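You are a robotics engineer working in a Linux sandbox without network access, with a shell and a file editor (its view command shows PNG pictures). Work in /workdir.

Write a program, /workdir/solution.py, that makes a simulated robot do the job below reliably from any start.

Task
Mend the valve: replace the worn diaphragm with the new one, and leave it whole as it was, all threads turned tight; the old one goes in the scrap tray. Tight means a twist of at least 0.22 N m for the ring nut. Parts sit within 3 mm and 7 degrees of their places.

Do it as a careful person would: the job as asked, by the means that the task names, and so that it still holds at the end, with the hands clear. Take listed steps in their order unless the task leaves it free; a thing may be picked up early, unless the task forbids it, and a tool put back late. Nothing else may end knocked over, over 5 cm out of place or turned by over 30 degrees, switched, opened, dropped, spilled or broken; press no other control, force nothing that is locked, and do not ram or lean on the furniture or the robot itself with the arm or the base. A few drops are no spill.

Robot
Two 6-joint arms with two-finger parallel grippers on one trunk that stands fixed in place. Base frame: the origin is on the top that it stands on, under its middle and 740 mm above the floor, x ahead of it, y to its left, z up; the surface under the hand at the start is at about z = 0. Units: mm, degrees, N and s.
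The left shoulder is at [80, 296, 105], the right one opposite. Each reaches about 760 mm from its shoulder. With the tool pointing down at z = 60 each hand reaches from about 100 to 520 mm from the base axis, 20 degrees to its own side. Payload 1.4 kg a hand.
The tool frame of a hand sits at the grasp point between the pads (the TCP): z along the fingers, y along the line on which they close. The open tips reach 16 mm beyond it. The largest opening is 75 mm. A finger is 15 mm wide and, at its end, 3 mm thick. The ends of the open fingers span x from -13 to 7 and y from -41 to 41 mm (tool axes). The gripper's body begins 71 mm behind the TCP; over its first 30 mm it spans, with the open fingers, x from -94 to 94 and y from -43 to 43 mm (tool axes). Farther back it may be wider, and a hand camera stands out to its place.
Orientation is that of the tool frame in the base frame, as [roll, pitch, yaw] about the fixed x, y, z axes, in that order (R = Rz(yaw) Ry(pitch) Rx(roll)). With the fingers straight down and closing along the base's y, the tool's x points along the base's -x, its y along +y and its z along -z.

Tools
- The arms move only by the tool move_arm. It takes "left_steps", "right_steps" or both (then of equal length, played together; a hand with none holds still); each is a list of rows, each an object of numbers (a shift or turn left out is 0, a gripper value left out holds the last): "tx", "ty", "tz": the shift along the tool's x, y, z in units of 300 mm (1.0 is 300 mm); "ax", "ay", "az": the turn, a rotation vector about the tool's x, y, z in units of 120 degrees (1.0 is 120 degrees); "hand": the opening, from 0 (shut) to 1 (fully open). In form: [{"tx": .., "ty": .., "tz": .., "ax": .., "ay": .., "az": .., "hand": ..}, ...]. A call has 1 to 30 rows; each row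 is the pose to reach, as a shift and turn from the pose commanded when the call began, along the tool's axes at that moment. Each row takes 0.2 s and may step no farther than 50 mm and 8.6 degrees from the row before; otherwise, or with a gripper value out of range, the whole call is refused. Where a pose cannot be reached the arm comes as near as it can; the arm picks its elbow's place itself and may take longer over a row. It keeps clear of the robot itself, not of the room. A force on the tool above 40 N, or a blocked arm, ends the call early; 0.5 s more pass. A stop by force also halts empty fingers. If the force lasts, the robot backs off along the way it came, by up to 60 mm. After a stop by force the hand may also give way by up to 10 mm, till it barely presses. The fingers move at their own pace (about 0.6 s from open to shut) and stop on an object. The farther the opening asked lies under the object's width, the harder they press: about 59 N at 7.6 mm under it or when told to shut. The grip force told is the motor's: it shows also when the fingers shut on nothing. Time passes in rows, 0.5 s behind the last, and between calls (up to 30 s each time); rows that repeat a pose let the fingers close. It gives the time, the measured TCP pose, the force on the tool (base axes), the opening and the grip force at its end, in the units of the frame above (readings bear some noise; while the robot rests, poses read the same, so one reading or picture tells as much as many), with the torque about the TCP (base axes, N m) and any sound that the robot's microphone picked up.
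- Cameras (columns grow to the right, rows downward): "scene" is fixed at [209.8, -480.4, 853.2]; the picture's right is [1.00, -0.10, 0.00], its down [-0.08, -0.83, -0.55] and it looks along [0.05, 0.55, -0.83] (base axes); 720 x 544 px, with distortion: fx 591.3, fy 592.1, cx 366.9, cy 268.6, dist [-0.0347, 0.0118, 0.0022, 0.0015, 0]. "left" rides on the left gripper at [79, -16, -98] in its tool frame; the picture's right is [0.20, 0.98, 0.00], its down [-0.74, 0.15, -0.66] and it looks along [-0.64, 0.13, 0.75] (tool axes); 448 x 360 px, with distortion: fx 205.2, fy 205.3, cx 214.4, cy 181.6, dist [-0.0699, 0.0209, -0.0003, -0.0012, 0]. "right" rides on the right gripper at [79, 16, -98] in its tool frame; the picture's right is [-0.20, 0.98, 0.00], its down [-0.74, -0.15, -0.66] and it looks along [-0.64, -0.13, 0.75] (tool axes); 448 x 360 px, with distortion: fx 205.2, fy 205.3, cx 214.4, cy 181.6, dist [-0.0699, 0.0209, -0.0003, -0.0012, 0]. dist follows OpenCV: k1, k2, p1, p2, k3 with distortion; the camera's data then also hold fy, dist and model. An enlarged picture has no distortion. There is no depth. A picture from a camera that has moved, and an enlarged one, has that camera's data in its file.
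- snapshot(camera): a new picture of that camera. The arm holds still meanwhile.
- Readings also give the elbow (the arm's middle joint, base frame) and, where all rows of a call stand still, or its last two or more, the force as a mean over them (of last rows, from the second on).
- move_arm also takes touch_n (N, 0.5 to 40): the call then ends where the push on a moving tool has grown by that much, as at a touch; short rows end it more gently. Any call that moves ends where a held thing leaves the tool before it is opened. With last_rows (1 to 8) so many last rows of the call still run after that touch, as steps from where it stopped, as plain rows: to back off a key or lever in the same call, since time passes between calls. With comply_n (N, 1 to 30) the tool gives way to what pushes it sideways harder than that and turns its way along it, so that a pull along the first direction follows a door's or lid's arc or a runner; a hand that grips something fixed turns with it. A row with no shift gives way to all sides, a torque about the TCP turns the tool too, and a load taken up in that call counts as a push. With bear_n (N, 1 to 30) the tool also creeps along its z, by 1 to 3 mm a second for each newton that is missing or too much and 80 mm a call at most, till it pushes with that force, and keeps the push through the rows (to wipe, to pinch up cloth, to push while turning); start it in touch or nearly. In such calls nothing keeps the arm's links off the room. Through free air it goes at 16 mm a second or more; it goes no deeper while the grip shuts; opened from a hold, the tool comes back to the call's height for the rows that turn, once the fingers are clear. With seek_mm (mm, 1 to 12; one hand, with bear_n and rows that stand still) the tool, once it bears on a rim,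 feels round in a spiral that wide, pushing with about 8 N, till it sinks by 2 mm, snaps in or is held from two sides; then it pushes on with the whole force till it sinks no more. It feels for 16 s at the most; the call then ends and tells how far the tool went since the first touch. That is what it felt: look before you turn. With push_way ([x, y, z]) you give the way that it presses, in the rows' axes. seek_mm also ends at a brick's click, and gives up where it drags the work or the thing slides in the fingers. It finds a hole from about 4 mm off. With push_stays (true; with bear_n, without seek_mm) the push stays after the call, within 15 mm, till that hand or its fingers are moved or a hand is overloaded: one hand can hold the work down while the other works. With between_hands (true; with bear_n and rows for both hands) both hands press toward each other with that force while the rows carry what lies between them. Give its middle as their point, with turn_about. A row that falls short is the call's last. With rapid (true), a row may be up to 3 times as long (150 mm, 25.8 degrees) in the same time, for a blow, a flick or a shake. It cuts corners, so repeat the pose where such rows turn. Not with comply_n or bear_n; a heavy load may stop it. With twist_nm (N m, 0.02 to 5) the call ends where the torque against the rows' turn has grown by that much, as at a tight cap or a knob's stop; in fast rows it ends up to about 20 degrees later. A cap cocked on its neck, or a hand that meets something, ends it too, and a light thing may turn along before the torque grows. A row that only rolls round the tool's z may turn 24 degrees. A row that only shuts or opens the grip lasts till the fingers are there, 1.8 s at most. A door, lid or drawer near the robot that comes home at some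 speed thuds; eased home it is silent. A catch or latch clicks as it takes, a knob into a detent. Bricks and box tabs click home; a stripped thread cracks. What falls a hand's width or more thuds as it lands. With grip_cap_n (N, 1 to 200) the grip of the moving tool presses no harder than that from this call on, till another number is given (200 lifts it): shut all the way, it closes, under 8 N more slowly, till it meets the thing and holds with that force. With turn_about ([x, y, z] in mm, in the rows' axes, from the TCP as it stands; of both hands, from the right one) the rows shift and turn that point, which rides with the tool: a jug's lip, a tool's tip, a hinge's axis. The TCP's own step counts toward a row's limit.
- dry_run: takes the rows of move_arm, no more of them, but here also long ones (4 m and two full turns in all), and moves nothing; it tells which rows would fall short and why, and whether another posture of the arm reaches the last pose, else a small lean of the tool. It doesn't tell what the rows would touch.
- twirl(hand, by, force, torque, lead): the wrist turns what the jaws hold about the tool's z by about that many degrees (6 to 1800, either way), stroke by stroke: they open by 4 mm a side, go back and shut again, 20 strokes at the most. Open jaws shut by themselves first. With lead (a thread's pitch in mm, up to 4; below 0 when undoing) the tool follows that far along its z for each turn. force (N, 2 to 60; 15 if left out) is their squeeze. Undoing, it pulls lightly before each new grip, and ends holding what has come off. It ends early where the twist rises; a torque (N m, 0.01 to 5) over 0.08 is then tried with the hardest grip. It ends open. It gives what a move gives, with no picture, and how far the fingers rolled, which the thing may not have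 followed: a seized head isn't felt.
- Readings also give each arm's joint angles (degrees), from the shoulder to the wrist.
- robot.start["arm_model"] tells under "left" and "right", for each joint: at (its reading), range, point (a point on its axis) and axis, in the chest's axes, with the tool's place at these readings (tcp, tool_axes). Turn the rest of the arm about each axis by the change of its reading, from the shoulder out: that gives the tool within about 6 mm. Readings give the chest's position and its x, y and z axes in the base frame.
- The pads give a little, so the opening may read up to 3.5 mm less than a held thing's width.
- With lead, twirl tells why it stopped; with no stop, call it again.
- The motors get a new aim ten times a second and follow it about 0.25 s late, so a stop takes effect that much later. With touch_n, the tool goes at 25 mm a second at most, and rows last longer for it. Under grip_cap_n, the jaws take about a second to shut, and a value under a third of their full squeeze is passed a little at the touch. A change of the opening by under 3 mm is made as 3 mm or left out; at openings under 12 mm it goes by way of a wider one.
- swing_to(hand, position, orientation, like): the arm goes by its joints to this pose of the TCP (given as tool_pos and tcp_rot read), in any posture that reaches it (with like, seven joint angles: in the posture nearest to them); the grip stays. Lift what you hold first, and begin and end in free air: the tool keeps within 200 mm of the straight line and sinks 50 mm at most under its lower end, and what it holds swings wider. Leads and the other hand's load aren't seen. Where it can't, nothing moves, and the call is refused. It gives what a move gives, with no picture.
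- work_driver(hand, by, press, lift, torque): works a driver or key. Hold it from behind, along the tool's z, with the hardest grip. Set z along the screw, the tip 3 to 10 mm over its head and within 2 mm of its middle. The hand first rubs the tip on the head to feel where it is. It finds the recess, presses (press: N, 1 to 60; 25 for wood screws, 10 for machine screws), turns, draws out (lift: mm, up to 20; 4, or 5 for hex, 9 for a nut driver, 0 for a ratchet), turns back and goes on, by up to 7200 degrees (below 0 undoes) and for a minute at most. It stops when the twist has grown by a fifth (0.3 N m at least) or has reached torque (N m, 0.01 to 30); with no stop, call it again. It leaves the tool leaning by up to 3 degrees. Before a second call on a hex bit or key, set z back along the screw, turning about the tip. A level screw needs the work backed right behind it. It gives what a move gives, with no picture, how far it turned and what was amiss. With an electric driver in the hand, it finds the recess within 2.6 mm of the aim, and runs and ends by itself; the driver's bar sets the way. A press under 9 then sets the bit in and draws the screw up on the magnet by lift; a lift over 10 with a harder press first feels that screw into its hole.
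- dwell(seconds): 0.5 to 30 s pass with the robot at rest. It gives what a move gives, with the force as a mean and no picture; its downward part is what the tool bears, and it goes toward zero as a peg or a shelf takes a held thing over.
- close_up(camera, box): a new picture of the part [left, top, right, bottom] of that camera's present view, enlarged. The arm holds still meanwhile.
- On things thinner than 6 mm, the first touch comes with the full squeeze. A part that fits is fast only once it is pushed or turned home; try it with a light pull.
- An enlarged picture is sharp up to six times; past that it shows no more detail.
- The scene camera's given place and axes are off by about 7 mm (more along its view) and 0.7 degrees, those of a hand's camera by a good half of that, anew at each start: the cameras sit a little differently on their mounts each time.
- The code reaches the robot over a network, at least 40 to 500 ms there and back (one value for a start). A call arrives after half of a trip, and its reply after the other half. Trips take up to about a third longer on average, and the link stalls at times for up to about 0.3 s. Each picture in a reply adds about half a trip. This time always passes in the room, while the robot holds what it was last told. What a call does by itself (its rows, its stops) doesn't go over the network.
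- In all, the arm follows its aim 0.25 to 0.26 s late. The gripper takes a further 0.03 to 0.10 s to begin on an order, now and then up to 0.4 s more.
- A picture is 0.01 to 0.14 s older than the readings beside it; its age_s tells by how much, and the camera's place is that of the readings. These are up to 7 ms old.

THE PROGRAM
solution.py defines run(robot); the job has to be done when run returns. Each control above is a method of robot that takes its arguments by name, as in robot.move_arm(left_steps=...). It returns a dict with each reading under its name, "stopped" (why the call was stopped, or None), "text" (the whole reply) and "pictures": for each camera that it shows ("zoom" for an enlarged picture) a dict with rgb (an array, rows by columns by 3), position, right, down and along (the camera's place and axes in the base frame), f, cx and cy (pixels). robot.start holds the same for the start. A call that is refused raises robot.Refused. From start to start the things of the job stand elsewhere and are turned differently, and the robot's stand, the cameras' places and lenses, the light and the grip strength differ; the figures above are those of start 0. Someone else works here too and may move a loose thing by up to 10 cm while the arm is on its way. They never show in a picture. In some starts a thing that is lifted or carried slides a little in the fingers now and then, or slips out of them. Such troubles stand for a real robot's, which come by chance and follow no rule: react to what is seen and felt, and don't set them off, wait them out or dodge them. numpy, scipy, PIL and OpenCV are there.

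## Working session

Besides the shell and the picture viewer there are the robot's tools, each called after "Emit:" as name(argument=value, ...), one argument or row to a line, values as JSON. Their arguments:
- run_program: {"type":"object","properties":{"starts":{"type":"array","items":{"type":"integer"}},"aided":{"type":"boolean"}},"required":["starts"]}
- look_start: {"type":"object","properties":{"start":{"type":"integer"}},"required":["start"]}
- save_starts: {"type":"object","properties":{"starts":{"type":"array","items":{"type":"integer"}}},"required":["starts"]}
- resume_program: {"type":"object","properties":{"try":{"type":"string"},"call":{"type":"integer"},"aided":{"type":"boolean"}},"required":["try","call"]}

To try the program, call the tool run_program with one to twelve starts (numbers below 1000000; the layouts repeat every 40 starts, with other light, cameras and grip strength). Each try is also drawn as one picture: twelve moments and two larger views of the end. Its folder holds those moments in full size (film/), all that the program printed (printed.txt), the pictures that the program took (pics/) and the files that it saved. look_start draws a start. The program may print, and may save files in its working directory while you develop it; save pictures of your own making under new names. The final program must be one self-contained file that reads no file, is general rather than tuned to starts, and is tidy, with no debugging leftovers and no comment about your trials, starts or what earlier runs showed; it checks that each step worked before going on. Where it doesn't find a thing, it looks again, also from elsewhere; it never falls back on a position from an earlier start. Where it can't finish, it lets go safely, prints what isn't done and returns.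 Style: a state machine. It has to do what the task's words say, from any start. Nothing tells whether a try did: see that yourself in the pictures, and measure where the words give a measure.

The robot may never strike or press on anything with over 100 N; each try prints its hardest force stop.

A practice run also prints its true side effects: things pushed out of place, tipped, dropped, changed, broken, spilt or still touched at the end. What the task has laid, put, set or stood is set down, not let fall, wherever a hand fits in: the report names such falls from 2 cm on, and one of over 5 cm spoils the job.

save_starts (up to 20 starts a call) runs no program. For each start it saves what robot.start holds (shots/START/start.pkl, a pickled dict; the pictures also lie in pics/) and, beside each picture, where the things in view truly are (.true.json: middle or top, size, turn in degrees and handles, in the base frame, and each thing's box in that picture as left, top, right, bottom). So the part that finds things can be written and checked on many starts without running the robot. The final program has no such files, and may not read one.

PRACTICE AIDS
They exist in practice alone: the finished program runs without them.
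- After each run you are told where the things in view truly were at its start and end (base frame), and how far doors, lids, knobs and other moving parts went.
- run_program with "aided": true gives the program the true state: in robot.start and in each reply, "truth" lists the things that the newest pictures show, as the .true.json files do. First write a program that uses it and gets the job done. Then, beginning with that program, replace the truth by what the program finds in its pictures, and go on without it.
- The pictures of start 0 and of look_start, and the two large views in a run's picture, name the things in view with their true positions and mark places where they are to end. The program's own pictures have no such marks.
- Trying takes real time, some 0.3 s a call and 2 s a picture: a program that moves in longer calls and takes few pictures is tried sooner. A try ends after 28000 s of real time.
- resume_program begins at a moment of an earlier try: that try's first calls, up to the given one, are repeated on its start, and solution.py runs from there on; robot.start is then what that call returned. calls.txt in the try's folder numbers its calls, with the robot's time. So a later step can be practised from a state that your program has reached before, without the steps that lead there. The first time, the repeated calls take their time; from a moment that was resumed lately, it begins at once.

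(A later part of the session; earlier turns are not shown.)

View /workdir/view/m.png

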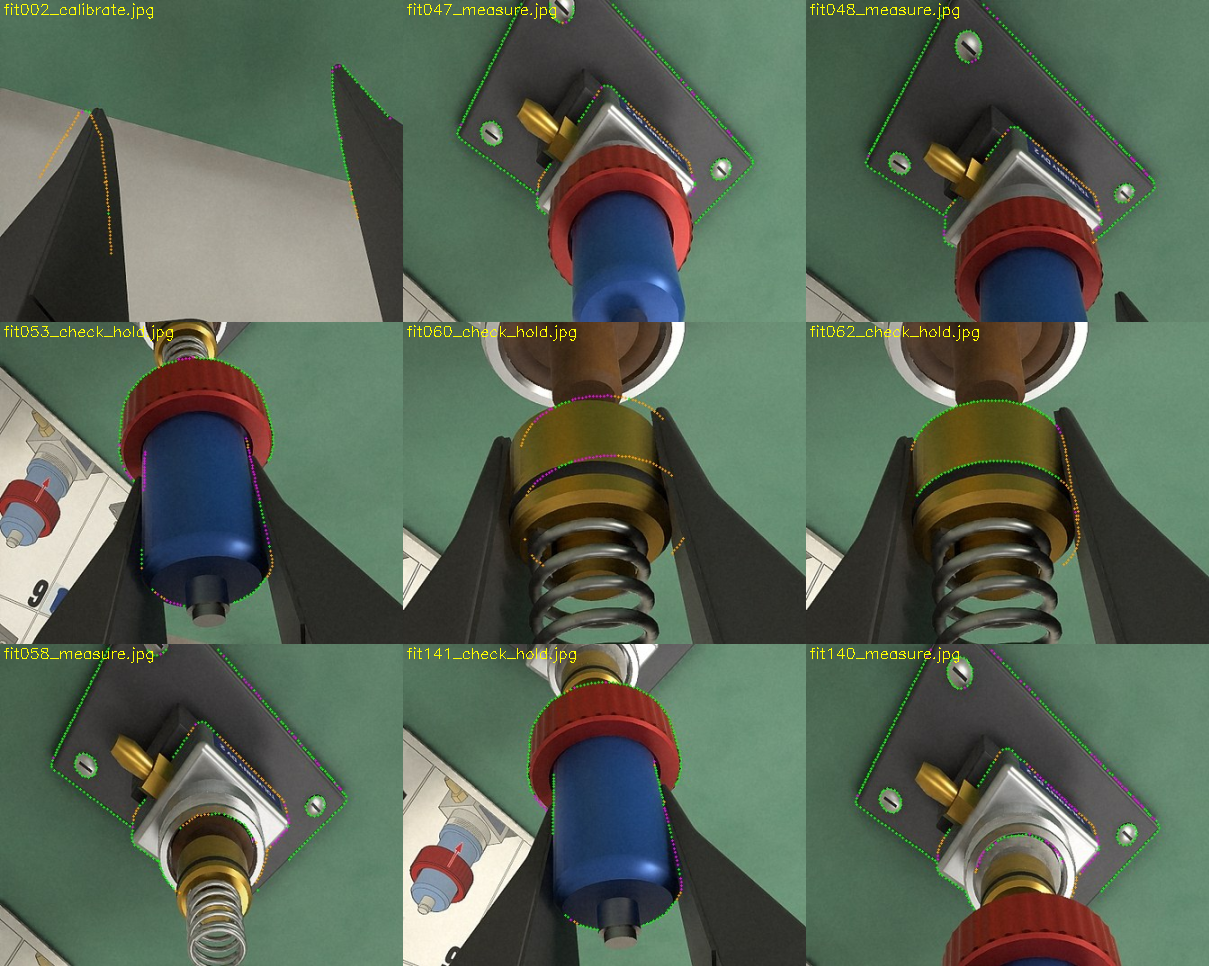

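```bash
cd /workdir && wc -l src/*.py && cat src/a_geometry.py && cat src/b_vision.py
```

```text
  177 src/a_geometry.py
  275 src/b_vision.py
  196 src/c_arm.py
  273 src/d_bench.py
  380 src/e_job.py
  115 src/z_dev.py
 1416 total
"""Mend the dosing valve: swap its worn diaphragm for the new one.

From the body up the valve holds the diaphragm, the piston with its spring, the air cylinder
and the ring nut. The arm nearest to it undoes the nut, stands the parts on the mat, lays the
worn diaphragm in the scrap tray, builds the valve up on the new one and tightens the nut.
All places come from pictures. Lengths are in mm, angles in degrees, poses are 4 x 4 matrices.
"""
from collections import Counter, namedtuple
from contextlib import contextmanager
from dataclasses import dataclass
from enum import Enum, auto
from itertools import chain, product

import cv2
import numpy as np
from scipy import ndimage
from scipy.spatial import ConvexHull
from scipy.spatial.transform import Rotation


class Trouble(Exception):
    """A step did not come out as it should."""


# ---------------------------------------------------------------------------------- poses

def pose(place=(0, 0, 0), turn=(0, 0, 0)):
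    """The pose with this position and rotation vector."""
    result = np.eye(4)
    result[:3, :3] = Rotation.from_rotvec(turn, degrees=True).as_matrix()
    result[:3, 3] = place
    return result


def inverse(frame):
    return np.linalg.inv(frame)


def apply(frame, points):
    return np.asarray(points) @ frame[:3, :3].T + frame[:3, 3]


def nudge(frame, step, about=None):
    """The frame shifted by step[:3] and turned by step[3:] about a point, by default its origin."""
    about = frame[:3, 3] if about is None else about
    return pose(about + step[:3], step[3:]) @ pose(-about) @ frame


def gap(start, end):
    """The step that nudges start onto end."""
    turn = Rotation.from_matrix(end[:3, :3] @ start[:3, :3].T).as_rotvec(degrees=True)
    return np.r_[end[:3, 3] - start[:3, 3], turn]


def raised(frame, height):
    return pose((0, 0, height)) @ frame


def length(vector):
    return float(np.linalg.norm(vector))


def bearing(vector):
    return float(np.degrees(np.arctan2(vector[1], vector[0])))


def tilt(frame):
    """The angle between the frame's z and the vertical."""
    return float(np.degrees(np.arccos(np.clip(frame[2, 2], -1, 1))))


def upright(frame):
    """The frame stood upright on the mat."""
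    return pose((*frame[:2, 3], 0), (0, 0, bearing(frame[:3, 0])))


def tool_pose(place, heading, lean=0):
    """The tool with its fingers down, leaning by so much toward the heading."""
    return pose(place, (0, 0, heading)) @ pose(turn=(0, 180 - lean, 0))


# --------------------------------------------------------------------------------- shapes

# A convex solid. One that is not traced only hides others: its own outline is not looked for.
Solid = namedtuple("Solid", "corners planes colour traced")


def solid(corners, colour, traced=True):
    corners = np.array(corners, float)
    planes = np.unique(ConvexHull(corners).equations.round(5), axis=0)
    return Solid(corners, planes, colour, traced)


def lathe(profile, colour, at=(0, 0), sides=40, traced=True):
    """A round solid from its profile of (radius, height)."""
    angles = np.arange(sides) * 2 * np.pi / sides
    corners = [(at[0] + r * np.cos(a), at[1] + r * np.sin(a), z) for r, z in profile for a in angles]
    return solid(corners, colour, traced)


def block(half_x, half_y, bottom, top, colour, bevel=0.6, at=(0, 0), traced=True):
    corners = [(at[0] + i * (half_x - a), at[1] + j * (half_y - b), z + k * c)
               for i, j, (z, k) in product((-1, 1), (-1, 1), ((bottom, 1), (top, -1)))
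               for a, b, c in bevel * (1 - np.eye(3))]
    return solid(corners, colour, traced)


def placed(shape, frame):
    """A shape, which is a list of solids, moved to a pose."""
    back = inverse(frame)
    return [s._replace(corners=apply(frame, s.corners), planes=s.planes @ back) for s in shape]


def corners_of(shape):
    return np.vstack([s.corners for s in shape if s.traced])


def finger_shape(opening):
    """The fingers and the gripper's body in the tool frame."""
    shape = [block(45, 52, -85, -66, "dark", at=(-30, 0), traced=False)]
    cuts = [(-3.65, 5.95, 0.2, 2.55, 16), (-5, 7, 0, 2.95, 15), (-15.1, 7, 0, 4.8, 3.9),
            (-30.4, 7.1, 1, 7.9, -13), (-65, 8, 2, 24, -50), (-70, 8, 2, 24, -66)]
    for side, (first, last, traced) in product((-1, 1), ((0, 3, True), (2, 4, True), (3, 6, False))):
        corners = [(x, side * (opening / 2 + y), z) for x0, x1, y0, y1, z in cuts[first:last]
                   for x in (x0, x1) for y in (y0, y1)]
        shape.append(solid(corners, "dark", traced))
    return shape


def hand_points(opening):
    """Points that fill the fingers, the gripper's body and its camera, in the tool frame."""
    boxes = [((-94, 45), (-45, 45), (-101, -71)), ((-45, 45), (-45, 45), (-150, -120)),
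             ((62, 96), (-33, 33), (-115, -81))]
    for side, (back, thickness, depths) in product((-1, 1), (
            (-13, 4, (3, 16)), (-30, 8, (-13, 0)), (-60, 20, (-45, -25)), (-94, 24, (-71, -58)))):
        boxes.append(((back, 7), (side * opening / 2, side * (opening / 2 + thickness)), depths))
    return np.array([point for box in boxes
                     for point in product(*(np.linspace(a, b, 2 + int(abs(b - a) / 18)) for a, b in box))])


def tube(profile, colour):
    """A hollow round shape from the (radius, height) corners of its wall."""
    return [solid([(r * np.cos(a), r * np.sin(a), z) for r, z in profile
                   for a in np.radians(start + np.linspace(0, 30, 4))], colour) for start in range(0, 360, 30)]


def tray_shape():
    """A floor and four walls, each of which reaches half way round its corners."""
    shape = [block(54, 44, 0, TRAY_FLOOR, "brass", traced=False)]
    for side in range(4):
        angles = np.radians(45 + 90 * side + np.linspace(0, 90, 6))
        ways = np.c_[np.cos(angles), np.sin(angles)]
        shape.append(solid([(*corner, z) for radius, z in ((6.3, 0), (10, 3.7), (10, 32))
                            for corner in np.sign(ways) * (50, 40) + radius * ways], "brass"))
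    return shape


def diaphragm_shape(colour):
    return [lathe([(17, 0.6), (17, 6)], colour), lathe([(7, 6), (7, 24.4), (5.4, 26)], colour)]


BODY = ([block(39.85, 59.95, -0.1, 7.9, "dark", 1.25), block(24.9, 24.9, 30, 52, "steel", 2.1),
         lathe([(20, 52), (20, 62)], "steel", sides=12, traced=False)]
        + tube([(18.3, 52), (22.1, 52), (22.1, 68), (21, 70), (18.3, 70)], "steel")
        + [block(7, 12, 33, 48, "brass", at=(0, y), traced=False) for y in (-37, 37)]
        + [block(17.5, 7.5, 8, 30, "dark", at=(0, y)) for y in (-22.5, 22.5)]
        + [lathe([(4.7, 8.8), (4.7, 9.6), (2.9, 10.5)], "steel", at, 16) for at in product((-28, 28), (-48, 48))])
PISTON = [lathe([(13.5, 0), (14, 0.5), (14, 20.2), (12.3, 22)], "brass"),
          lathe([(14.02, 14.2), (14.4, 14.9), (14.4, 16.5), (14.02, 17.2)], "dark")]
SPRING = [lathe([(10.5, 0), (10.5, 28)], "steel", traced=False)]
CYLINDER = [lathe([(18.4, 9), (18.4, 60), (15.6, 63.3)], "blue"),
            lathe([(5.9, 63.3), (5.9, 74)], "steel", traced=False)]
NUT = [lathe([(26.9, 0), (27.6, 1.3), (27.6, 16.2), (26.35, 18)], "red")]
TRAY_FLOOR = 4
TRAY = tray_shape()
NUT_TIGHT, NUT_FREE = 63, 69  # Height of the nut's foot at the two ends of its thread.
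TIGHT_TWIST, TWIST_MARGIN = 0.22, 0.16  # N m


# --------------------------------------------------------------------------------- vision

# Mean and spread of log(red / green), log(blue / green) and log brightness, balanced on the mat.
COLOURS = {
    "mat": ((-0.29, -0.225, -0.2), (0.06, 0.045, 0.5)),
    "dark": ((-0.02, -0.07, -0.95), (0.07, 0.06, 0.55)),
    "steel": ((-0.04, -0.07, 0.1), (0.09, 0.06, 0.5)),
    "white": ((0.02, -0.08, 0.4), (0.05, 0.04, 0.45)),
    "red": ((1.0, -0.22, -0.6), (0.3, 0.18, 0.6)),
    "blue": ((-0.5, 0.45, -0.55), (0.28, 0.18, 0.6)),
    "brown": ((0.33, -0.44, -0.55), (0.09, 0.18, 0.5)),
    "brass": ((0.1, -1.1, -0.3), (0.16, 0.32, 0.55)),
}
COLOUR_INDEX = {name: index for index, name in enumerate(COLOURS)}
MEANS, SPREADS = np.array(list(COLOURS.values()), np.float32).swapaxes(0, 1)

# Points on a shape's visible outline, with the colours expected inside and outside of it.
Outline = namedtuple("Outline", "points pixels normals inside outside")


def intrinsics(shot):
    return np.array([[shot["f"], 0, shot["cx"]], [0, shot.get("fy", shot["f"]), shot["cy"]], [0, 0, 1.0]])


def camera_pose(shot):
    axes = np.array([shot["right"], shot["down"], shot["along"]]).T
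    return pose(shot["position"], Rotation.from_matrix(axes).as_rotvec(degrees=True))


def white_balance(shot):
    """The colour that grey has in this camera, judged by the green mat."""
    rgb = shot["rgb"][::3, ::3].reshape(-1, 3) + 1.0
    green = (rgb[:, 1] > 1.15 * rgb[:, 0]) & (rgb[:, 1] > 1.1 * rgb[:, 2]) & (rgb[:, 1] > 30)
    return np.median(rgb[green] if green.any() else rgb, axis=0) / (0.73, 1, 0.79)


def likeness(traits, colour):
    """From 0 to 1, how well pixels suit the colours with these indices."""
    excess = (((traits - MEANS[colour]) / SPREADS[colour]) ** 2).sum(axis=-1) - 2
    return (1 + np.maximum(excess, 0) / 6) ** -3


class Picture:
    """A picture without distortion, taken from a known pose."""

    def __init__(self, shot, place, grey):
        self.matrix, self.place = intrinsics(shot), place
        rgb = shot["rgb"]
        if "dist" in shot:
            rgb = cv2.undistort(rgb, self.matrix, np.array(shot["dist"], float))
        self.raw, self.grey = rgb, grey  #DEV
        self.rgb = cv2.GaussianBlur(rgb.astype(np.float32), (0, 0), 0.8)
        logs = np.log((self.rgb + 2) / grey.astype(np.float32))
        self.traits = np.dstack([logs[..., 0] - logs[..., 1], logs[..., 2] - logs[..., 1],
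                                 np.log(np.exp(logs).mean(axis=-1) / 0.84)])

    def project(self, points):
        seen = apply(inverse(self.place), points) @ self.matrix.T
        return seen[..., :2] / np.maximum(seen[..., 2:], 1e-3)

    def rays(self, pixels):
        rays = np.c_[pixels, np.ones(len(pixels))] @ np.linalg.inv(self.matrix).T @ self.place[:3, :3].T
        return rays / np.linalg.norm(rays, axis=1, keepdims=True)

    def scale(self, point):
        """Pixels to the millimetre at this point."""
        return self.matrix[0, 0] / max(apply(inverse(self.place), point)[2], 1)

    def within(self, pixels, border=0):
        return ((pixels >= border) & (pixels < np.array(self.rgb.shape[1::-1]) - 1 - border)).all(axis=-1)

    def share(self, colour, pixels):
        """How well these pixels suit the colours with these indices; 0 outside the picture."""
        shown = self.within(pixels)
        column, row = np.moveaxis(np.where(shown[..., None], pixels, 0).round().astype(int), -1, 0)
        return likeness(self.traits[row, column], colour) * shown


def first_hits(picture, shape, pixels):
    """For each pixel the solid that it shows, or -1, and the distance to it."""
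    origin, rays = picture.place[:3, 3], picture.rays(pixels)
    distances = []
    for piece in shape:
        slope = rays @ piece.planes[:, :3].T
        cut = -(piece.planes[:, :3] @ origin + piece.planes[:, 3]) / np.where(abs(slope) < 1e-9, 1e-9, slope)
        near = np.where(slope < 0, cut, -np.inf).max(axis=1)
        far = np.where(slope >= 0, cut, np.inf).min(axis=1)
        distances.append(np.where((near < far) & (near > 0), near, np.inf))
    nearest = np.min(distances, axis=0)
    return np.where(np.isfinite(nearest), np.argmin(distances, axis=0), -1), nearest


def outline(picture, shape, others=(), spacing=4):
    """The shape's outline as the picture should show it among the other solids."""
    samples = [np.empty((0, 6))]
    for index, piece in enumerate(shape):
        if not piece.traced or apply(inverse(picture.place), piece.corners)[:, 2].min() < 5:
            continue
        pixels = picture.project(piece.corners)
        start = cv2.convexHull(pixels.astype(np.float32), returnPoints=False)[:, 0]
        end = np.roll(start, -1)
        edges = pixels[end] - pixels[start]
        sizes = np.linalg.norm(edges, axis=1)
        marks = np.r_[0, np.cumsum(sizes)]
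        along = np.arange(spacing / 2, min(marks[-1], 5000), spacing)
        edge = np.searchsorted(marks, along) - 1
        part = ((along - marks[edge]) / sizes[edge])[:, None]
        points = piece.corners[start[edge]] * (1 - part) + piece.corners[end[edge]] * part
        normals = edges[edge, ::-1] * (1, -1) / sizes[edge, None]
        normals *= np.sign(((picture.project(points) - pixels.mean(axis=0)) * normals).sum(axis=1))[:, None]
        samples.append(np.c_[points, normals, np.full(len(edge), index)])
    samples = np.vstack(samples)
    samples = samples[picture.within(picture.project(samples[:, :3]), 4)]
    points, normals, owner = samples[:, :3], samples[:, 3:5], samples[:, 5]
    pixels, solids = picture.project(points), list(shape) + list(others)
    colours = np.array([COLOUR_INDEX[s.colour] for s in solids] + [COLOUR_INDEX["mat"]])
    inner, _ = first_hits(picture, solids, pixels - 1.5 * normals)
    outer, behind = first_hits(picture, solids, pixels + 2.5 * normals)
    distance = np.linalg.norm(points - picture.place[:3, 3], axis=1)
    shown = (inner == owner) & (behind > distance - 1.5) & (colours[inner] != colours[outer])
    return Outline(points[shown], pixels[shown], normals[shown], colours[inner[shown]], colours[outer[shown]])


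def profiles(layer, line, steps):
    """For each outline point the layer's values at these steps along its normal."""
    across = line.normals[:, None] * steps[:, None]
    spots = [(line.pixels + side * line.normals[:, ::-1] * (-1, 1))[:, None] + across for side in (-2, -1, 0, 1, 2)]
    return np.mean([cv2.remap(layer, spot.astype(np.float32), None, cv2.INTER_LINEAR, borderMode=cv2.BORDER_REPLICATE)
                    for spot in spots], axis=0)


def agreement(picture, shape, others):
    """The share of the shape's outline that lies right on an edge, whatever the colours there are."""
    line = outline(picture, shape, others)
    if len(line.points) < 30:
        return 0.0
    rgb = profiles(picture.rgb, line, np.arange(-7, 8))
    return float(np.mean(abs(np.linalg.norm(rgb[:, 2:] - rgb[:, :-2], axis=2).argmax(axis=1) - 6) <= 1))


def edge_offsets(picture, line, reach):
    """How far along its normal each outline point finds its edge, and how clear that edge is."""
    band = int(np.clip(reach / 2, 3, 8))
    steps = np.arange(-reach - 3 * band, reach + band + 1)
    rows = np.arange(len(line.pixels))
    rgb, traits = profiles(picture.rgb, line, steps), profiles(picture.traits, line, steps)
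    at = np.arange(3 * band, len(steps) - band)

    def bands(values):
        """Means just outside of each step, just inside of it, and deeper inside, where no gloss pales it."""
        sums = np.pad(np.cumsum(values, axis=1), ((0, 0), (1, 0))) / band
        return [sums[:, first + band] - sums[:, first] for first in (at + 1, at - band, at - 3 * band)]

    expected = MEANS[line.inside] - MEANS[line.outside]
    telling = expected / (SPREADS[line.inside] ** 2 + SPREADS[line.outside] ** 2)
    outer, inner, _ = bands(np.einsum("nsc,nc->ns", traits, telling) / (telling * expected).sum(axis=1)[:, None])
    own_outside, own_inside, own_deep = bands(likeness(traits, line.inside[:, None]))
    ground_outside, ground_inside, _ = bands(likeness(traits, line.outside[:, None]))
    clarity = np.sqrt(np.maximum(own_inside, 0.7 * own_deep)) * np.maximum.reduce([
        np.clip(2.5 * (inner - outer), 0, 1) * np.sqrt(ground_outside),
        0.6 * (own_inside - own_outside), 0.8 * (ground_outside - ground_inside)])
    slope = np.pad(np.linalg.norm(rgb[:, 2:] - rgb[:, :-2], axis=2), ((0, 0), (1, 1)))
    best = (clarity * np.sqrt(slope[:, at] + 0.5) * np.exp(-0.5 * (steps[at] / (1.2 * reach)) ** 2)).argmax(axis=1)
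    peak = at[best]
    for _ in range(2):
        climb = np.stack([slope[rows, peak + d] for d in (0, -1, 1)]).argmax(axis=0)
        peak = peak + climb.choose([0, -1, 1])
    before, top, after = (slope[rows, peak + d] for d in (-1, 0, 1))
    fraction = np.clip(0.5 * (before - after) / np.minimum(before - 2 * top + after, -1e-6), -0.5, 0.5)
    return steps[peak] + fraction, clarity[rows, best]


def best_slide(picture, line, axes, span):
    """How far to shift the outline along two axes to lay it best on the picture's colours."""
    slides = np.array(list(product(np.linspace(-span, span, 31), repeat=2)))
    pixels = picture.project(line.points + (slides @ axes)[:, None])
    depth = max(3, span / 15 * picture.scale(line.points.mean(axis=0))) * line.normals
    inner, outer = pixels - depth, pixels + depth
    score = picture.share(line.inside, inner) * (
        1 + picture.share(line.outside, outer) - picture.share(line.inside, outer))
    return slides[score.mean(axis=1).argmax()]


def locate(picture, shape, guess, spread, others=(), span=0):
    """Fit a shape to the picture: its pose, and the share of its outline that was found.

    The spread tells how far the guess may be off, along and about its own axes.
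    With a span, in mm, the shape is first sought that far around the guess.
    """
    middle = corners_of(shape).mean(axis=0)
    firmness = np.diag(1 / np.square(spread))
    scale = picture.scale(apply(guess, middle))

    def frame(step):
        return guess @ nudge(np.eye(4), step, middle)

    def motion(step, points):
        own = apply(inverse(frame(step)), points)
        return np.stack([picture.project(apply(frame(step + 1e-3 * axis), own)) - picture.project(points)
                         for axis in np.eye(6)], axis=-1) / 1e-3

    dev_keep(picture, shape, guess, spread, others, span)  #DEV
    step = np.zeros(6)
    line = outline(picture, placed(shape, guess), others, 6)
    if span and len(line.points):
        loosest = np.argsort(np.negative(spread[:3]), kind="stable")[:2]
        step[loosest] = best_slide(picture, line, guess[:3, loosest].T, span)
    for reach in (8, 6, 4, 3, 2, 1.2, 0.8, 0.6)[0 if span > 10 else 2 if span else 4:]:
        reach = int(np.clip(reach * scale, 3, 30))
        line = outline(picture, placed(shape, frame(step)), others)
        if len(line.points) < 30:
            return guess, 0.0
        offsets, clarity = edge_offsets(picture, line, reach)
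        slopes = np.einsum("ni,nij->nj", line.normals, motion(step, line.points))
        change = np.zeros(6)
        for round_ in range(12):
            misses, slack = offsets - slopes @ change, max(0.8, reach * 0.7 ** round_)
            weights = (clarity > 0.25) * clarity / (1 + (misses / slack) ** 2) ** 2 / (2 * max(1, slack)) ** 2
            change = np.linalg.solve(firmness + (slopes.T * weights) @ slopes,
                                     (slopes.T * weights) @ offsets - firmness @ step)
        step = step + change
    dev_fit(picture, line, offsets, clarity, misses, step, firmness + (slopes.T * weights) @ slopes)  #DEV
    return frame(step), float(np.mean((clarity > 0.25) & (abs(misses) < 1.5)))


def patches(picture, shape, colour, others):
    """Where on the mat the shape may stand, by patches of its colour and size; the likeliest first."""
    corners = corners_of([s for s in shape if s.colour == colour])
    middle, origin = corners.mean(axis=0), picture.place[:3, 3]
    ground = lathe([(1.3 * abs(corners_of(shape)[:, :2]).max() + 10, z) for z in (0, 1)], "mat").corners
    mask = ndimage.binary_closing(likeness(picture.traits, COLOUR_INDEX[colour]) > 0.35)
    count, _, stats, centres = cv2.connectedComponentsWithStats(mask.astype(np.uint8))
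    found = []
    for index in range(1, count):
        area, ray = stats[index, cv2.CC_STAT_AREA], picture.rays(centres[[index]])[0]
        if area < 8 or ray[2] > -0.05:
            continue
        place = origin + ray * (middle[2] - origin[2]) / ray[2] - middle
        filled = area / cv2.contourArea(cv2.convexHull(picture.project(corners + place).astype(np.float32)))
        if not (0.15 < filled < 3 and place[0] > -50 and length(place) < 900):
            continue
        on_mat = picture.share(COLOUR_INDEX["mat"], picture.project(ground + place)).mean()
        hit = first_hits(picture, others, centres[[index]])[0][0]
        if on_mat > 0.05 and (hit < 0 or others[hit].colour != colour):
            found.append((abs(np.log(filled)) - 2 * on_mat, index, place))
    return [place for _, _, place in sorted(found)]


class Camera:
    def __init__(self, robot, name):
        self.robot, self.name = robot, name
        self.lens = robot.start["pictures"][name]
        self.grey = white_balance(self.lens)
        self.place = camera_pose(self.lens)

    def snapshot(self):
        shot = self.robot.snapshot(camera=self.name)["pictures"][self.name]
        return Picture(shot, self.place, self.grey)

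    def close_up(self, points, margin):
        """An enlarged picture of the points and so many mm around them; None if they are out of view."""
        seen = apply(inverse(self.place), points)
        if seen[:, 2].min() < 10:
            return None
        pixels = cv2.projectPoints(seen, np.zeros(3), np.zeros(3), intrinsics(self.lens),
                                   np.array(self.lens["dist"], float))[0][:, 0]
        border = margin * self.lens["f"] / seen[:, 2].mean()
        low = np.maximum(pixels.min(axis=0) - border, 0)
        high = np.minimum(pixels.max(axis=0) + border, self.lens["rgb"].shape[1::-1])
        if (high - low).min() < 16:
            return None
        box = [int(round(edge)) for edge in (*low, *high)]
        return Picture(self.robot.close_up(camera=self.name, box=box)["pictures"]["zoom"], self.place, self.grey)
```

```bash
cd /workdir && cat src/c_arm.py && cat src/d_bench.py
```

```text
# ----------------------------------------------------------------------------------- arms

FULL_OPENING = 75
LEAN = 15  # Leaning outward by this much, the hand reaches higher and its camera sees more.


class Arm:
    """One arm with its camera. Poses given to it are true ones; error maps its readings to those."""

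    def __init__(self, robot, side):
        self.robot, self.side, self.reading = robot, side, robot.start
        model = robot.start["arm_model"][side]
        chest = np.array(robot.start["chest position"])
        turning = [i for i, axis in enumerate(model["axis"]) if length(axis) > 0.5]
        self.axes = np.array(model["axis"], float)[turning]
        self.axes /= np.linalg.norm(self.axes, axis=1, keepdims=True)
        self.pivots = np.array(model["point"])[turning] + chest
        self.limits = (np.array(model["range"]) - np.array(model["at"])[:, None])[turning]
        self.rest = pose(np.array(model["tcp"]) + chest,
                         Rotation.from_matrix(np.array(model["tool_axes"]).T).as_rotvec(degrees=True))
        self.base = self.pivots[0, :2]
        self.outward = np.sign(self.base[1])
        self.home = self.lookout(55 * self.outward)
        self.aim = self.read()
        self.error = np.zeros(6)
        self.eye = Camera(robot, side)
        self.mount = inverse(self.read()) @ self.eye.place

    # ---- what the readings tell

    def read(self):
        turn = Rotation.from_euler("xyz", self.reading[self.side + "_tcp_rot"], degrees=True)
        return pose(self.reading[self.side + "_tool_pos"], turn.as_rotvec(degrees=True))

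    @property
    def opening(self):
        return self.reading[self.side + "_gripper_width"]

    @property
    def twist(self):
        return self.reading[self.side + "_torque"][2]

    def heading(self, place):
        return bearing(np.asarray(place)[:2] - self.base)

    @property
    def wrist(self):
        """How far the hand is rolled out of the arm's plane, clockwise from above."""
        tool = self.tool
        return (self.heading(tool[:3, 3]) - bearing(tool[:3, 1]) + 270) % 360 - 180

    def lookout(self, heading):
        """A pose drawn back and high, from which the camera overlooks the mat."""
        return pose((*self.base, 0), (0, 0, heading)) @ tool_pose((190, 0, 190), 0, LEAN)

    def plane(self, frame):
        """Turns a step from the axes of the arm's plane, in which the error is kept, to the base's."""
        return np.kron(np.eye(2), pose(turn=(0, 0, self.heading(frame[:3, 3])))[:3, :3])

    @property
    def tool(self):
        read = self.read()
        return nudge(read, self.plane(read) @ self.error)

    @tool.setter
    def tool(self, true):
        read = self.read()
        self.error = self.plane(read).T @ gap(read, true)

    def as_read(self, frame):
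        return nudge(frame, -self.plane(frame) @ self.error)

    @property
    def camera(self):
        self.eye.place = self.tool @ self.mount
        return self.eye

    def fingers(self):
        return placed(finger_shape(self.opening), self.tool)

    def calibrate(self):
        """Find how the camera truly sits, by the finger tips that it sees."""
        shape = finger_shape(self.opening)
        picture = self.camera.close_up(apply(self.tool, corners_of(shape)), 7)
        found, score = locate(picture, shape, self.tool, (4, 4, 4, 0.3, 0.3, 0.3), span=7)
        if score > 0.5:
            self.mount = inverse(found) @ self.tool @ self.mount
        return score > 0.5

    # ---- kinematics

    def room(self, frame):
        """Degrees left to the nearest joint limit at this pose; negative if it is out of reach."""
        goal, weights = self.as_read(frame), np.array([1, 1, 1, 3.5, 3.5, 3.5])
        angles = np.zeros(len(self.axes))
        angles[0] = (self.heading(goal[:3, 3]) - self.heading(self.rest[:3, 3])) * self.axes[0, 2]
        for _ in range(25):
            link, axes, pivots = np.eye(4), [], []
            for axis, pivot, angle in zip(self.axes, self.pivots, angles):
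                axes.append(link[:3, :3] @ axis)
                pivots.append(apply(link, pivot))
                link = link @ nudge(np.eye(4), np.r_[0, 0, 0, axis * angle], pivot)
            tool = link @ self.rest
            miss = gap(tool, goal) * weights
            if length(miss) < 0.5:
                return float(np.minimum(angles - self.limits[:, 0], self.limits[:, 1] - angles).min())
            slopes = np.c_[np.radians(np.cross(axes, tool[:3, 3] - pivots)), axes].T * weights[:, None]
            change = np.linalg.solve(slopes.T @ slopes + 0.01 * np.eye(len(angles)), slopes.T @ miss)
            angles += change * min(1, 30 / abs(change).max())
        return -90.0

    # ---- motion

    def row(self, aim, opening=None):
        step = gap(np.eye(4), inverse(self.aim) @ aim) / (300, 300, 300, 120, 120, 120)
        row = dict(zip(("tx", "ty", "tz", "ax", "ay", "az"), map(float, step)))
        return row if opening is None else {**row, "hand": min(opening / FULL_OPENING, 1.0)}

    def send(self, rows, aim, **options):
        """Play rows that end at the aim. The arm may fall short, so the aim is kept near the reading."""
        self.reading = self.robot.move_arm(**{self.side + "_steps": rows}, **options)
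        lag = gap(self.read(), aim)
        dev_move(self, rows, options, lag)  #DEV
        lag *= np.repeat([3 / max(3, length(lag[:3])), 1 / max(1, length(lag[3:]))], 3)
        self.aim = nudge(self.read(), lag)
        return self.reading["stopped"]

    def steer(self, aims, pace=40, opening=None, **options):
        """Move through the aims at so many mm a row. Returns why the arm was stopped, if it was."""
        path, last = [], self.aim
        for aim in aims:
            step = gap(last, aim)
            count = max(1, int(np.ceil(max(length(step[:3]) / pace, length(step[3:]) / 7))))
            path += [nudge(last, step * (k + 1) / count) for k in range(count)]
            last = aim
        for first in range(0, len(path), 24):
            part = path[first:first + 24]
            stopped = self.send([self.row(aim, opening) for aim in part], part[-1], **options)
            if stopped or length(gap(self.read(), part[-1])[:3]) > 25:
                return stopped or "fell short"
        return None

    def go(self, *frames, **options):
        """Move through poses in free air."""
        self.check(self.steer([self.as_read(frame) for frame in frames], **options))

    def check(self, stopped):
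        if stopped:
            raise Trouble(f"the {self.side} arm was stopped: {stopped}")

    def shift(self, step, **options):
        """Move the aim by a step, so that the joints' lag stays as it is."""
        return self.steer([nudge(self.aim, np.asarray(step, float))], **options)

    def settle(self, goal, point=np.eye(4), tolerance=0.8, tries=6, detour=(0, 7, 7)):
        """Bring a frame that rides with the tool to the goal; returns how far it is off sideways.

        The joints stick, but they lag alike when they come from the same side. So each correction
        comes in from a detour (outward, across, up), taken only along the axes that are off.
        """
        for attempt in range(tries + 1):
            frame = self.tool @ point
            plane, miss = self.plane(frame), gap(frame, goal)
            outward, across, up = abs(plane.T @ miss)[:3] > np.array([1, 1, 2]) * tolerance
            askew = length(miss[3:5]) > 2
            if attempt == tries or not (outward or across or up or askew):
                return length(miss[:2])
            axes = np.array([outward or up or askew, across or askew, outward or up or askew])
            step = plane.T @ miss * np.r_[axes, askew, askew, 0] * (1 if attempt < 2 else 0.7)
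            aim = nudge(self.aim, plane @ step, frame[:3, 3])
            aside = pose(plane[:3, :3] @ (axes * detour)) @ aim
            self.check(self.steer([aside, aside, aim] if np.any(detour) else [aim], pace=10))

    def glide(self, goal, point=np.eye(4), **options):
        """Take a frame that rides with the tool straight up or down, making up for its drift on the way."""
        strides = int(abs(gap(self.tool @ point, goal)[2]) / 22) + 1
        for left in range(strides, 0, -1):
            miss = gap(self.tool @ point, goal)
            stopped = self.shift(miss * (0.7, 0.7, 1 / left, 0, 0, 0), pace=4, **options)
            if stopped:
                return stopped
        return None

    def roll(self, angle, pace=22, opening=None, **options):
        """Turn about the tool's z, clockwise from above, at so many degrees a row."""
        count = int(abs(angle) / pace) + 1
        rows = [{**self.row(self.aim, opening), "az": angle * (k + 1) / count / 120} for k in range(count)]
        return self.send(rows, self.aim @ pose(turn=(0, 0, angle)), **options)

    def grip(self, force):
        self.send([self.row(self.aim, 0)], self.aim, grip_cap_n=force)

    def open(self, opening):
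        self.send([self.row(self.aim, opening)], self.aim)


# ------------------------------------------------------------------------------ the things

@dataclass(eq=False)
class Thing:
    """Something to be found by its colour. Its frame lies in the middle of its foot."""
    name: str
    shape: list
    colour: str
    turns: tuple = (0,)  # The turns about its z that are tried when it is sought.
    frame: np.ndarray = None

    @property
    def top(self):
        return max(s.corners[:, 2].max() for s in self.shape)

    def solids(self):
        return [] if self.frame is None else placed(self.shape, self.frame)


@dataclass(eq=False)
class Part(Thing):
    """A part of the valve, or the parts that are carried together."""
    width: float = 0  # Between the fingers.
    opening: float = 0  # Of the fingers, to pass over it.
    grip: float = 0  # Height of the grasp above its foot.
    seat: float = 0  # Height of its foot in the valve.
    entry: float = 0  # Height of its foot when it has just come clear of the valve.
    hanging: list = None  # Its shape in the air, where that differs.
    seated: bool = False
    holder: Arm = None
    hold: np.ndarray = None  # Its frame in the holder's tool frame.

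    @property
    def hover(self):
        """How far above the grasp the finger tips are well clear of it."""
        return self.top + 40 - self.grip

    def planned_hold(self, lean):
        return inverse(tool_pose((-3, 0, self.grip), 0, lean))

    def solids(self):
        return placed(self.hanging or self.shape, self.holder.tool @ self.hold) if self.holder else super().solids()


def diaphragm(name, colour):
    return Part(name, diaphragm_shape(colour), colour, width=13.5, opening=30, grip=26.5, seat=62, entry=70)


class Obstacles:
    """Solids as the upright prisms that hold them."""

    def __init__(self, solids):
        self.prisms = [(ConvexHull(s.corners[:, :2]).equations, s.corners[:, 2].max()) for s in solids]

    def gaps(self, points):
        """How far each point lies beside and above each prism."""
        beside = [(points[:, :2] @ edges[:, :2].T + edges[:, 2]).max(axis=1) for edges, _ in self.prisms]
        return np.array(beside), np.array([points[:, 2] - top for _, top in self.prisms])

    def clearance(self, points):
        return np.maximum(*self.gaps(points)).min()

    def lift(self, points):
        """How far the points must rise to pass well over everything near them."""
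        beside, above = self.gaps(points)
        return np.max(18 - above[beside < 25], initial=0)


# ------------------------------------------------------------------------------- the bench

FOUND = 0.55  # The share of an outline that has to be seen.
CELL = 10
CELLS = np.stack(np.meshgrid(np.arange(0, 600, CELL), np.arange(-650, 650, CELL), 0), axis=-1)[:, :, 0]


class Bench:
    """What is known of the things on the mat, and how the arms get about among them."""

    def __init__(self, robot):
        self.arms = [Arm(robot, "left"), Arm(robot, "right")]
        self.scene = Camera(robot, "scene")
        self.trunk = [lathe([(r, 0), (r, top)], "dark", at, 16, traced=False)
                      for at, r, top in [((0, 0), 45, 100)] + [(arm.base, 72, 165) for arm in self.arms]]
        self.body = Thing("valve body", BODY, "steel")
        self.tray = Thing("scrap tray", TRAY, "brass", turns=tuple(range(0, 180, 30)))
        self.worn, self.new = diaphragm("worn diaphragm", "brown"), diaphragm("new diaphragm", "white")
        self.piston = Part("piston", PISTON + placed(SPRING, pose((0, 0, 22))), "brass",
                           width=27.5, opening=50, grip=19, seat=76, entry=88)
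        self.cylinder = Part("air cylinder", CYLINDER + NUT, "blue", width=36.5, opening=66, grip=40, seat=70,
                             entry=133, hanging=CYLINDER + placed(NUT, pose((0, 0, NUT_TIGHT - 70))))
        self.parts = [self.worn, self.new, self.piston, self.cylinder]
        self.bare = np.zeros(CELLS.shape[:2], bool)
        self.fitter = None  # The arm that works at the valve.

    def load(self, arm):
        return next((part for part in self.parts if part.holder is arm), None)

    def solids(self, *but):
        return [s for thing in (self.body, self.tray, *self.parts) if thing not in but for s in thing.solids()]

    def around(self, thing):
        """Everything else that a picture of the thing may show."""
        return self.solids(thing) + [s for arm in self.arms for s in arm.fingers()]

    def in_valve(self, height):
        """The frame on the valve's axis at this height."""
        place = self.body.frame[:2, 3]
        return pose((*place, height), (0, 0, self.fitter.heading(place)))

    def seat(self, part):
        part.frame, part.seated, part.holder = self.in_valve(part.seat), True, None

    # ---- finding things

    def measure(self, camera, shape, guess, spread, others, span=0):
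        """The shape's pose in a close-up of where it should be; None if it is not seen there."""
        picture = camera.close_up(apply(guess, corners_of(shape)), 6 + span)
        found, score = locate(picture, shape, guess, spread, others, span) if picture else (None, 0)
        return found if score > FOUND else None

    def sight(self, arm, doubt=1):
        """Correct the arm's readings by a look at the valve's body."""
        for doubt in (doubt, 3 * doubt):
            found = self.measure(arm.camera, BODY, self.body.frame, np.repeat((3, 1), 3) * doubt,
                                 self.around(self.body), span=4 * doubt)
            if found is not None:
                arm.tool = self.body.frame @ inverse(found) @ arm.tool
                return
        raise Trouble("the valve is not seen")

    def spot(self, camera, thing, picture=None, doubt=1):
        """Seek the thing all over the camera's view. Returns whether it was found."""
        picture, others = picture or camera.snapshot(), self.around(thing)
        spread = np.array([15, 15, 4, 1.5, 1.5, 0]) * doubt + [0, 0, 0, 0, 0, 15 if len(thing.turns) > 1 else 0.01]
        span = 10 + np.ptp(corners_of(thing.shape), axis=0).max() / 8
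        for place in patches(picture, thing.shape, thing.colour, others)[:3]:
            guesses = [pose(place, (0, 0, turn)) for turn in thing.turns]
            zoom = camera.close_up(np.vstack([apply(guess, corners_of(thing.shape)) for guess in guesses]), span)
            fits = [locate(zoom, thing.shape, guess, spread, others, span) for guess in guesses if zoom]
            frame, score = max(fits, key=lambda fit: fit[1], default=(None, 0))
            dev_spot(camera, thing, place, frame, score)  #DEV
            if score > FOUND:
                thing.frame = frame
                return True
        return False

    def sweep(self):
        """The hands' cameras, each when it has come to its next point of view."""
        for arm in sorted(self.arms, key=lambda arm: self.load(arm) is not None):
            for swing in (-60, -5, 50):
                self.travel(arm, arm.lookout(swing * arm.outward))
                yield arm.camera

    def search(self, thing, doubt=1):
        if not any(self.spot(camera, thing, doubt=doubt) for camera in chain([self.scene], self.sweep(), [self.scene])):
            raise Trouble(f"the {thing.name} is not found")

    def find_valve(self):
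        """Find the whole valve, choose the arm for it, and level both arms' readings by it."""
        self.body.frame = None
        for part in self.parts:
            part.frame = None
        shape = BODY + placed(self.cylinder.hanging, pose((0, 0, self.cylinder.seat)))
        valve = Thing("valve", shape, "blue", turns=tuple(range(0, 180, 30)))
        self.search(valve, doubt=3)
        place = valve.frame[:2, 3]
        self.arms.sort(key=lambda arm: length(place - arm.base))
        self.fitter = self.arms[0]
        for arm in reversed(self.arms):
            self.travel(arm, arm.lookout(arm.heading(place)))
            if self.spot(arm.camera, valve, doubt=3):
                tip = np.degrees(np.cross(valve.frame[:3, 2], (0, 0, 1)))
                level = upright(nudge(valve.frame, np.r_[0, 0, 0, tip], arm.tool[:3, 3]))
                arm.tool = level @ inverse(valve.frame) @ arm.tool
            elif arm is self.fitter:
                raise Trouble("the valve is not seen from close by")
        self.body.frame = level
        for part in (self.worn, self.piston, self.cylinder):
            self.seat(part)

    def survey(self):
        """Note from all points of view where the mat is bare, and find the tray and the new diaphragm."""
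        for camera in self.sweep():
            picture = camera.snapshot()
            self.bare |= picture.share(COLOUR_INDEX["mat"], picture.project(CELLS)) > 0.4
            for thing in (self.tray, self.new):
                if thing.frame is None:
                    self.spot(camera, thing, picture)
        for thing in (self.tray, self.new):
            if thing.frame is None:
                self.search(thing, doubt=2)

    # ---- choosing poses and ways

    def stance(self, arm, part, hold, place, *but):
        """The best frame for the part to stand in at this place while it is held like this, or None."""
        obstacles, hand = Obstacles(self.solids(part, *but) + self.trunk), hand_points(part.opening)
        options = []
        for roll in range(-80, 81, 20):
            frame = pose(place, (0, 0, arm.heading(place) + roll))
            clearance = obstacles.clearance(apply(frame @ inverse(hold), hand))
            if clearance > 3:
                options.append((abs(roll) / 10 - min(clearance, 22), roll, frame))
        for _, _, frame in sorted(options):
            if all(arm.room(raised(frame, height) @ inverse(hold)) > 4 for height in (part.hover, 0)):
                return frame
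        return None

    def fitting(self, arm, part, hold):
        """The part's frame on its seat, if it can be worked there while it is held like this; else None."""
        heights = (part.seat, part.entry + 12)
        if arm is self.fitter and all(arm.room(self.in_valve(z) @ inverse(hold)) > 1 for z in heights):
            return self.in_valve(part.seat)
        return None

    def free_spot(self, part, takers):
        """A frame on the bare mat where the part can be set down, and taken up again by these arms."""
        arm, cells = part.holder, CELLS.reshape(-1, 3)
        bare = ndimage.distance_transform_edt(np.pad(ndimage.median_filter(self.bare, 3), 1))[1:-1, 1:-1].ravel() * CELL
        apart = Obstacles(self.solids(part) + self.trunk).gaps(cells)[0].min(axis=0)
        merit = np.minimum(bare, 80) + np.minimum(apart, 100)
        merit -= 0.2 * np.linalg.norm(cells - (arm.tool @ part.hold)[:3, 3], axis=1)
        for user in {arm, *takers}:
            reach = np.linalg.norm(cells[:, :2] - user.base, axis=1)
            merit -= np.maximum(235 - reach, 0) + 0.2 * np.maximum(reach - 330, 0) + 2 * np.maximum(reach - 460, 0)
        merit[(bare < 40) | (apart < 45)] = -np.inf
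        for index in np.argsort(-merit)[:120:3]:
            frame = self.stance(arm, part, part.hold, cells[index]) if np.isfinite(merit[index]) else None
            if frame is not None and all(self.stance(taker, part, part.planned_hold(LEAN), cells[index]) is not None
                                         for taker in takers):
                return frame
        raise Trouble(f"there is no free spot for the {part.name}")

    def way(self, arm, goal):
        """Poses along the straight line to the goal, but wide of the arm's base and over what is in between."""
        start, part = arm.tool, self.load(arm)
        points = hand_points(arm.opening)
        if part:
            points = np.vstack([points, apply(inverse(start), corners_of(part.solids()))[::4]])
        obstacles = Obstacles(self.solids(part) + self.trunk)
        ends = [end[:3, 3] - (*arm.base, 0) for end in (start, goal)]
        nearest = min(length(ends[0][:2]), length(ends[1][:2]), 230)
        first, last = (pose(turn=(0, 0, -bearing(end))) @ frame for end, frame in zip(ends, (start, goal)))
        frames = []
        for share in np.linspace(0, 1, 3 + int(length(ends[1] - ends[0]) / 22)):
            place = ends[0] + share * (ends[1] - ends[0])
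            frame = nudge(first, share * gap(first, last))
            frame[:3, 3] = max(length(place[:2]), nearest), 0, place[2]
            frames.append(pose((*arm.base, 0), (0, 0, bearing(place))) @ frame)
        heights = np.array([frame[2, 3] + obstacles.lift(apply(frame, points)) for frame in frames])
        heights = np.minimum(np.maximum.accumulate(heights), np.maximum.accumulate(heights[::-1])[::-1])
        heights = np.maximum(heights, np.r_[heights[:1], heights[:-1]].clip(max=heights[1:].max()))
        return [raised(frame, height - frame[2, 3]) for frame, height in zip(frames, heights)]

    def travel(self, arm, goal, opening=None):
        """Take the hand through free air to the goal, with the other arm out of its way."""
        self.go_home(*(other for other in self.arms if other is not arm))
        self.cross(arm, goal, opening)

    def cross(self, arm, goal, opening=None):
        first, *way = self.way(arm, goal)
        if first[2, 3] > arm.tool[2, 3] + 8:
            arm.go(first, pace=20)
        arm.go(*way, opening=opening)
        if way[-1][2, 3] > goal[2, 3] + 5:
            arm.go(goal, pace=20)

    def go_home(self, *arms):
        for arm in arms:
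            if length(gap(arm.tool, arm.home)[:3]) > 40:
                self.cross(arm, arm.home)
```

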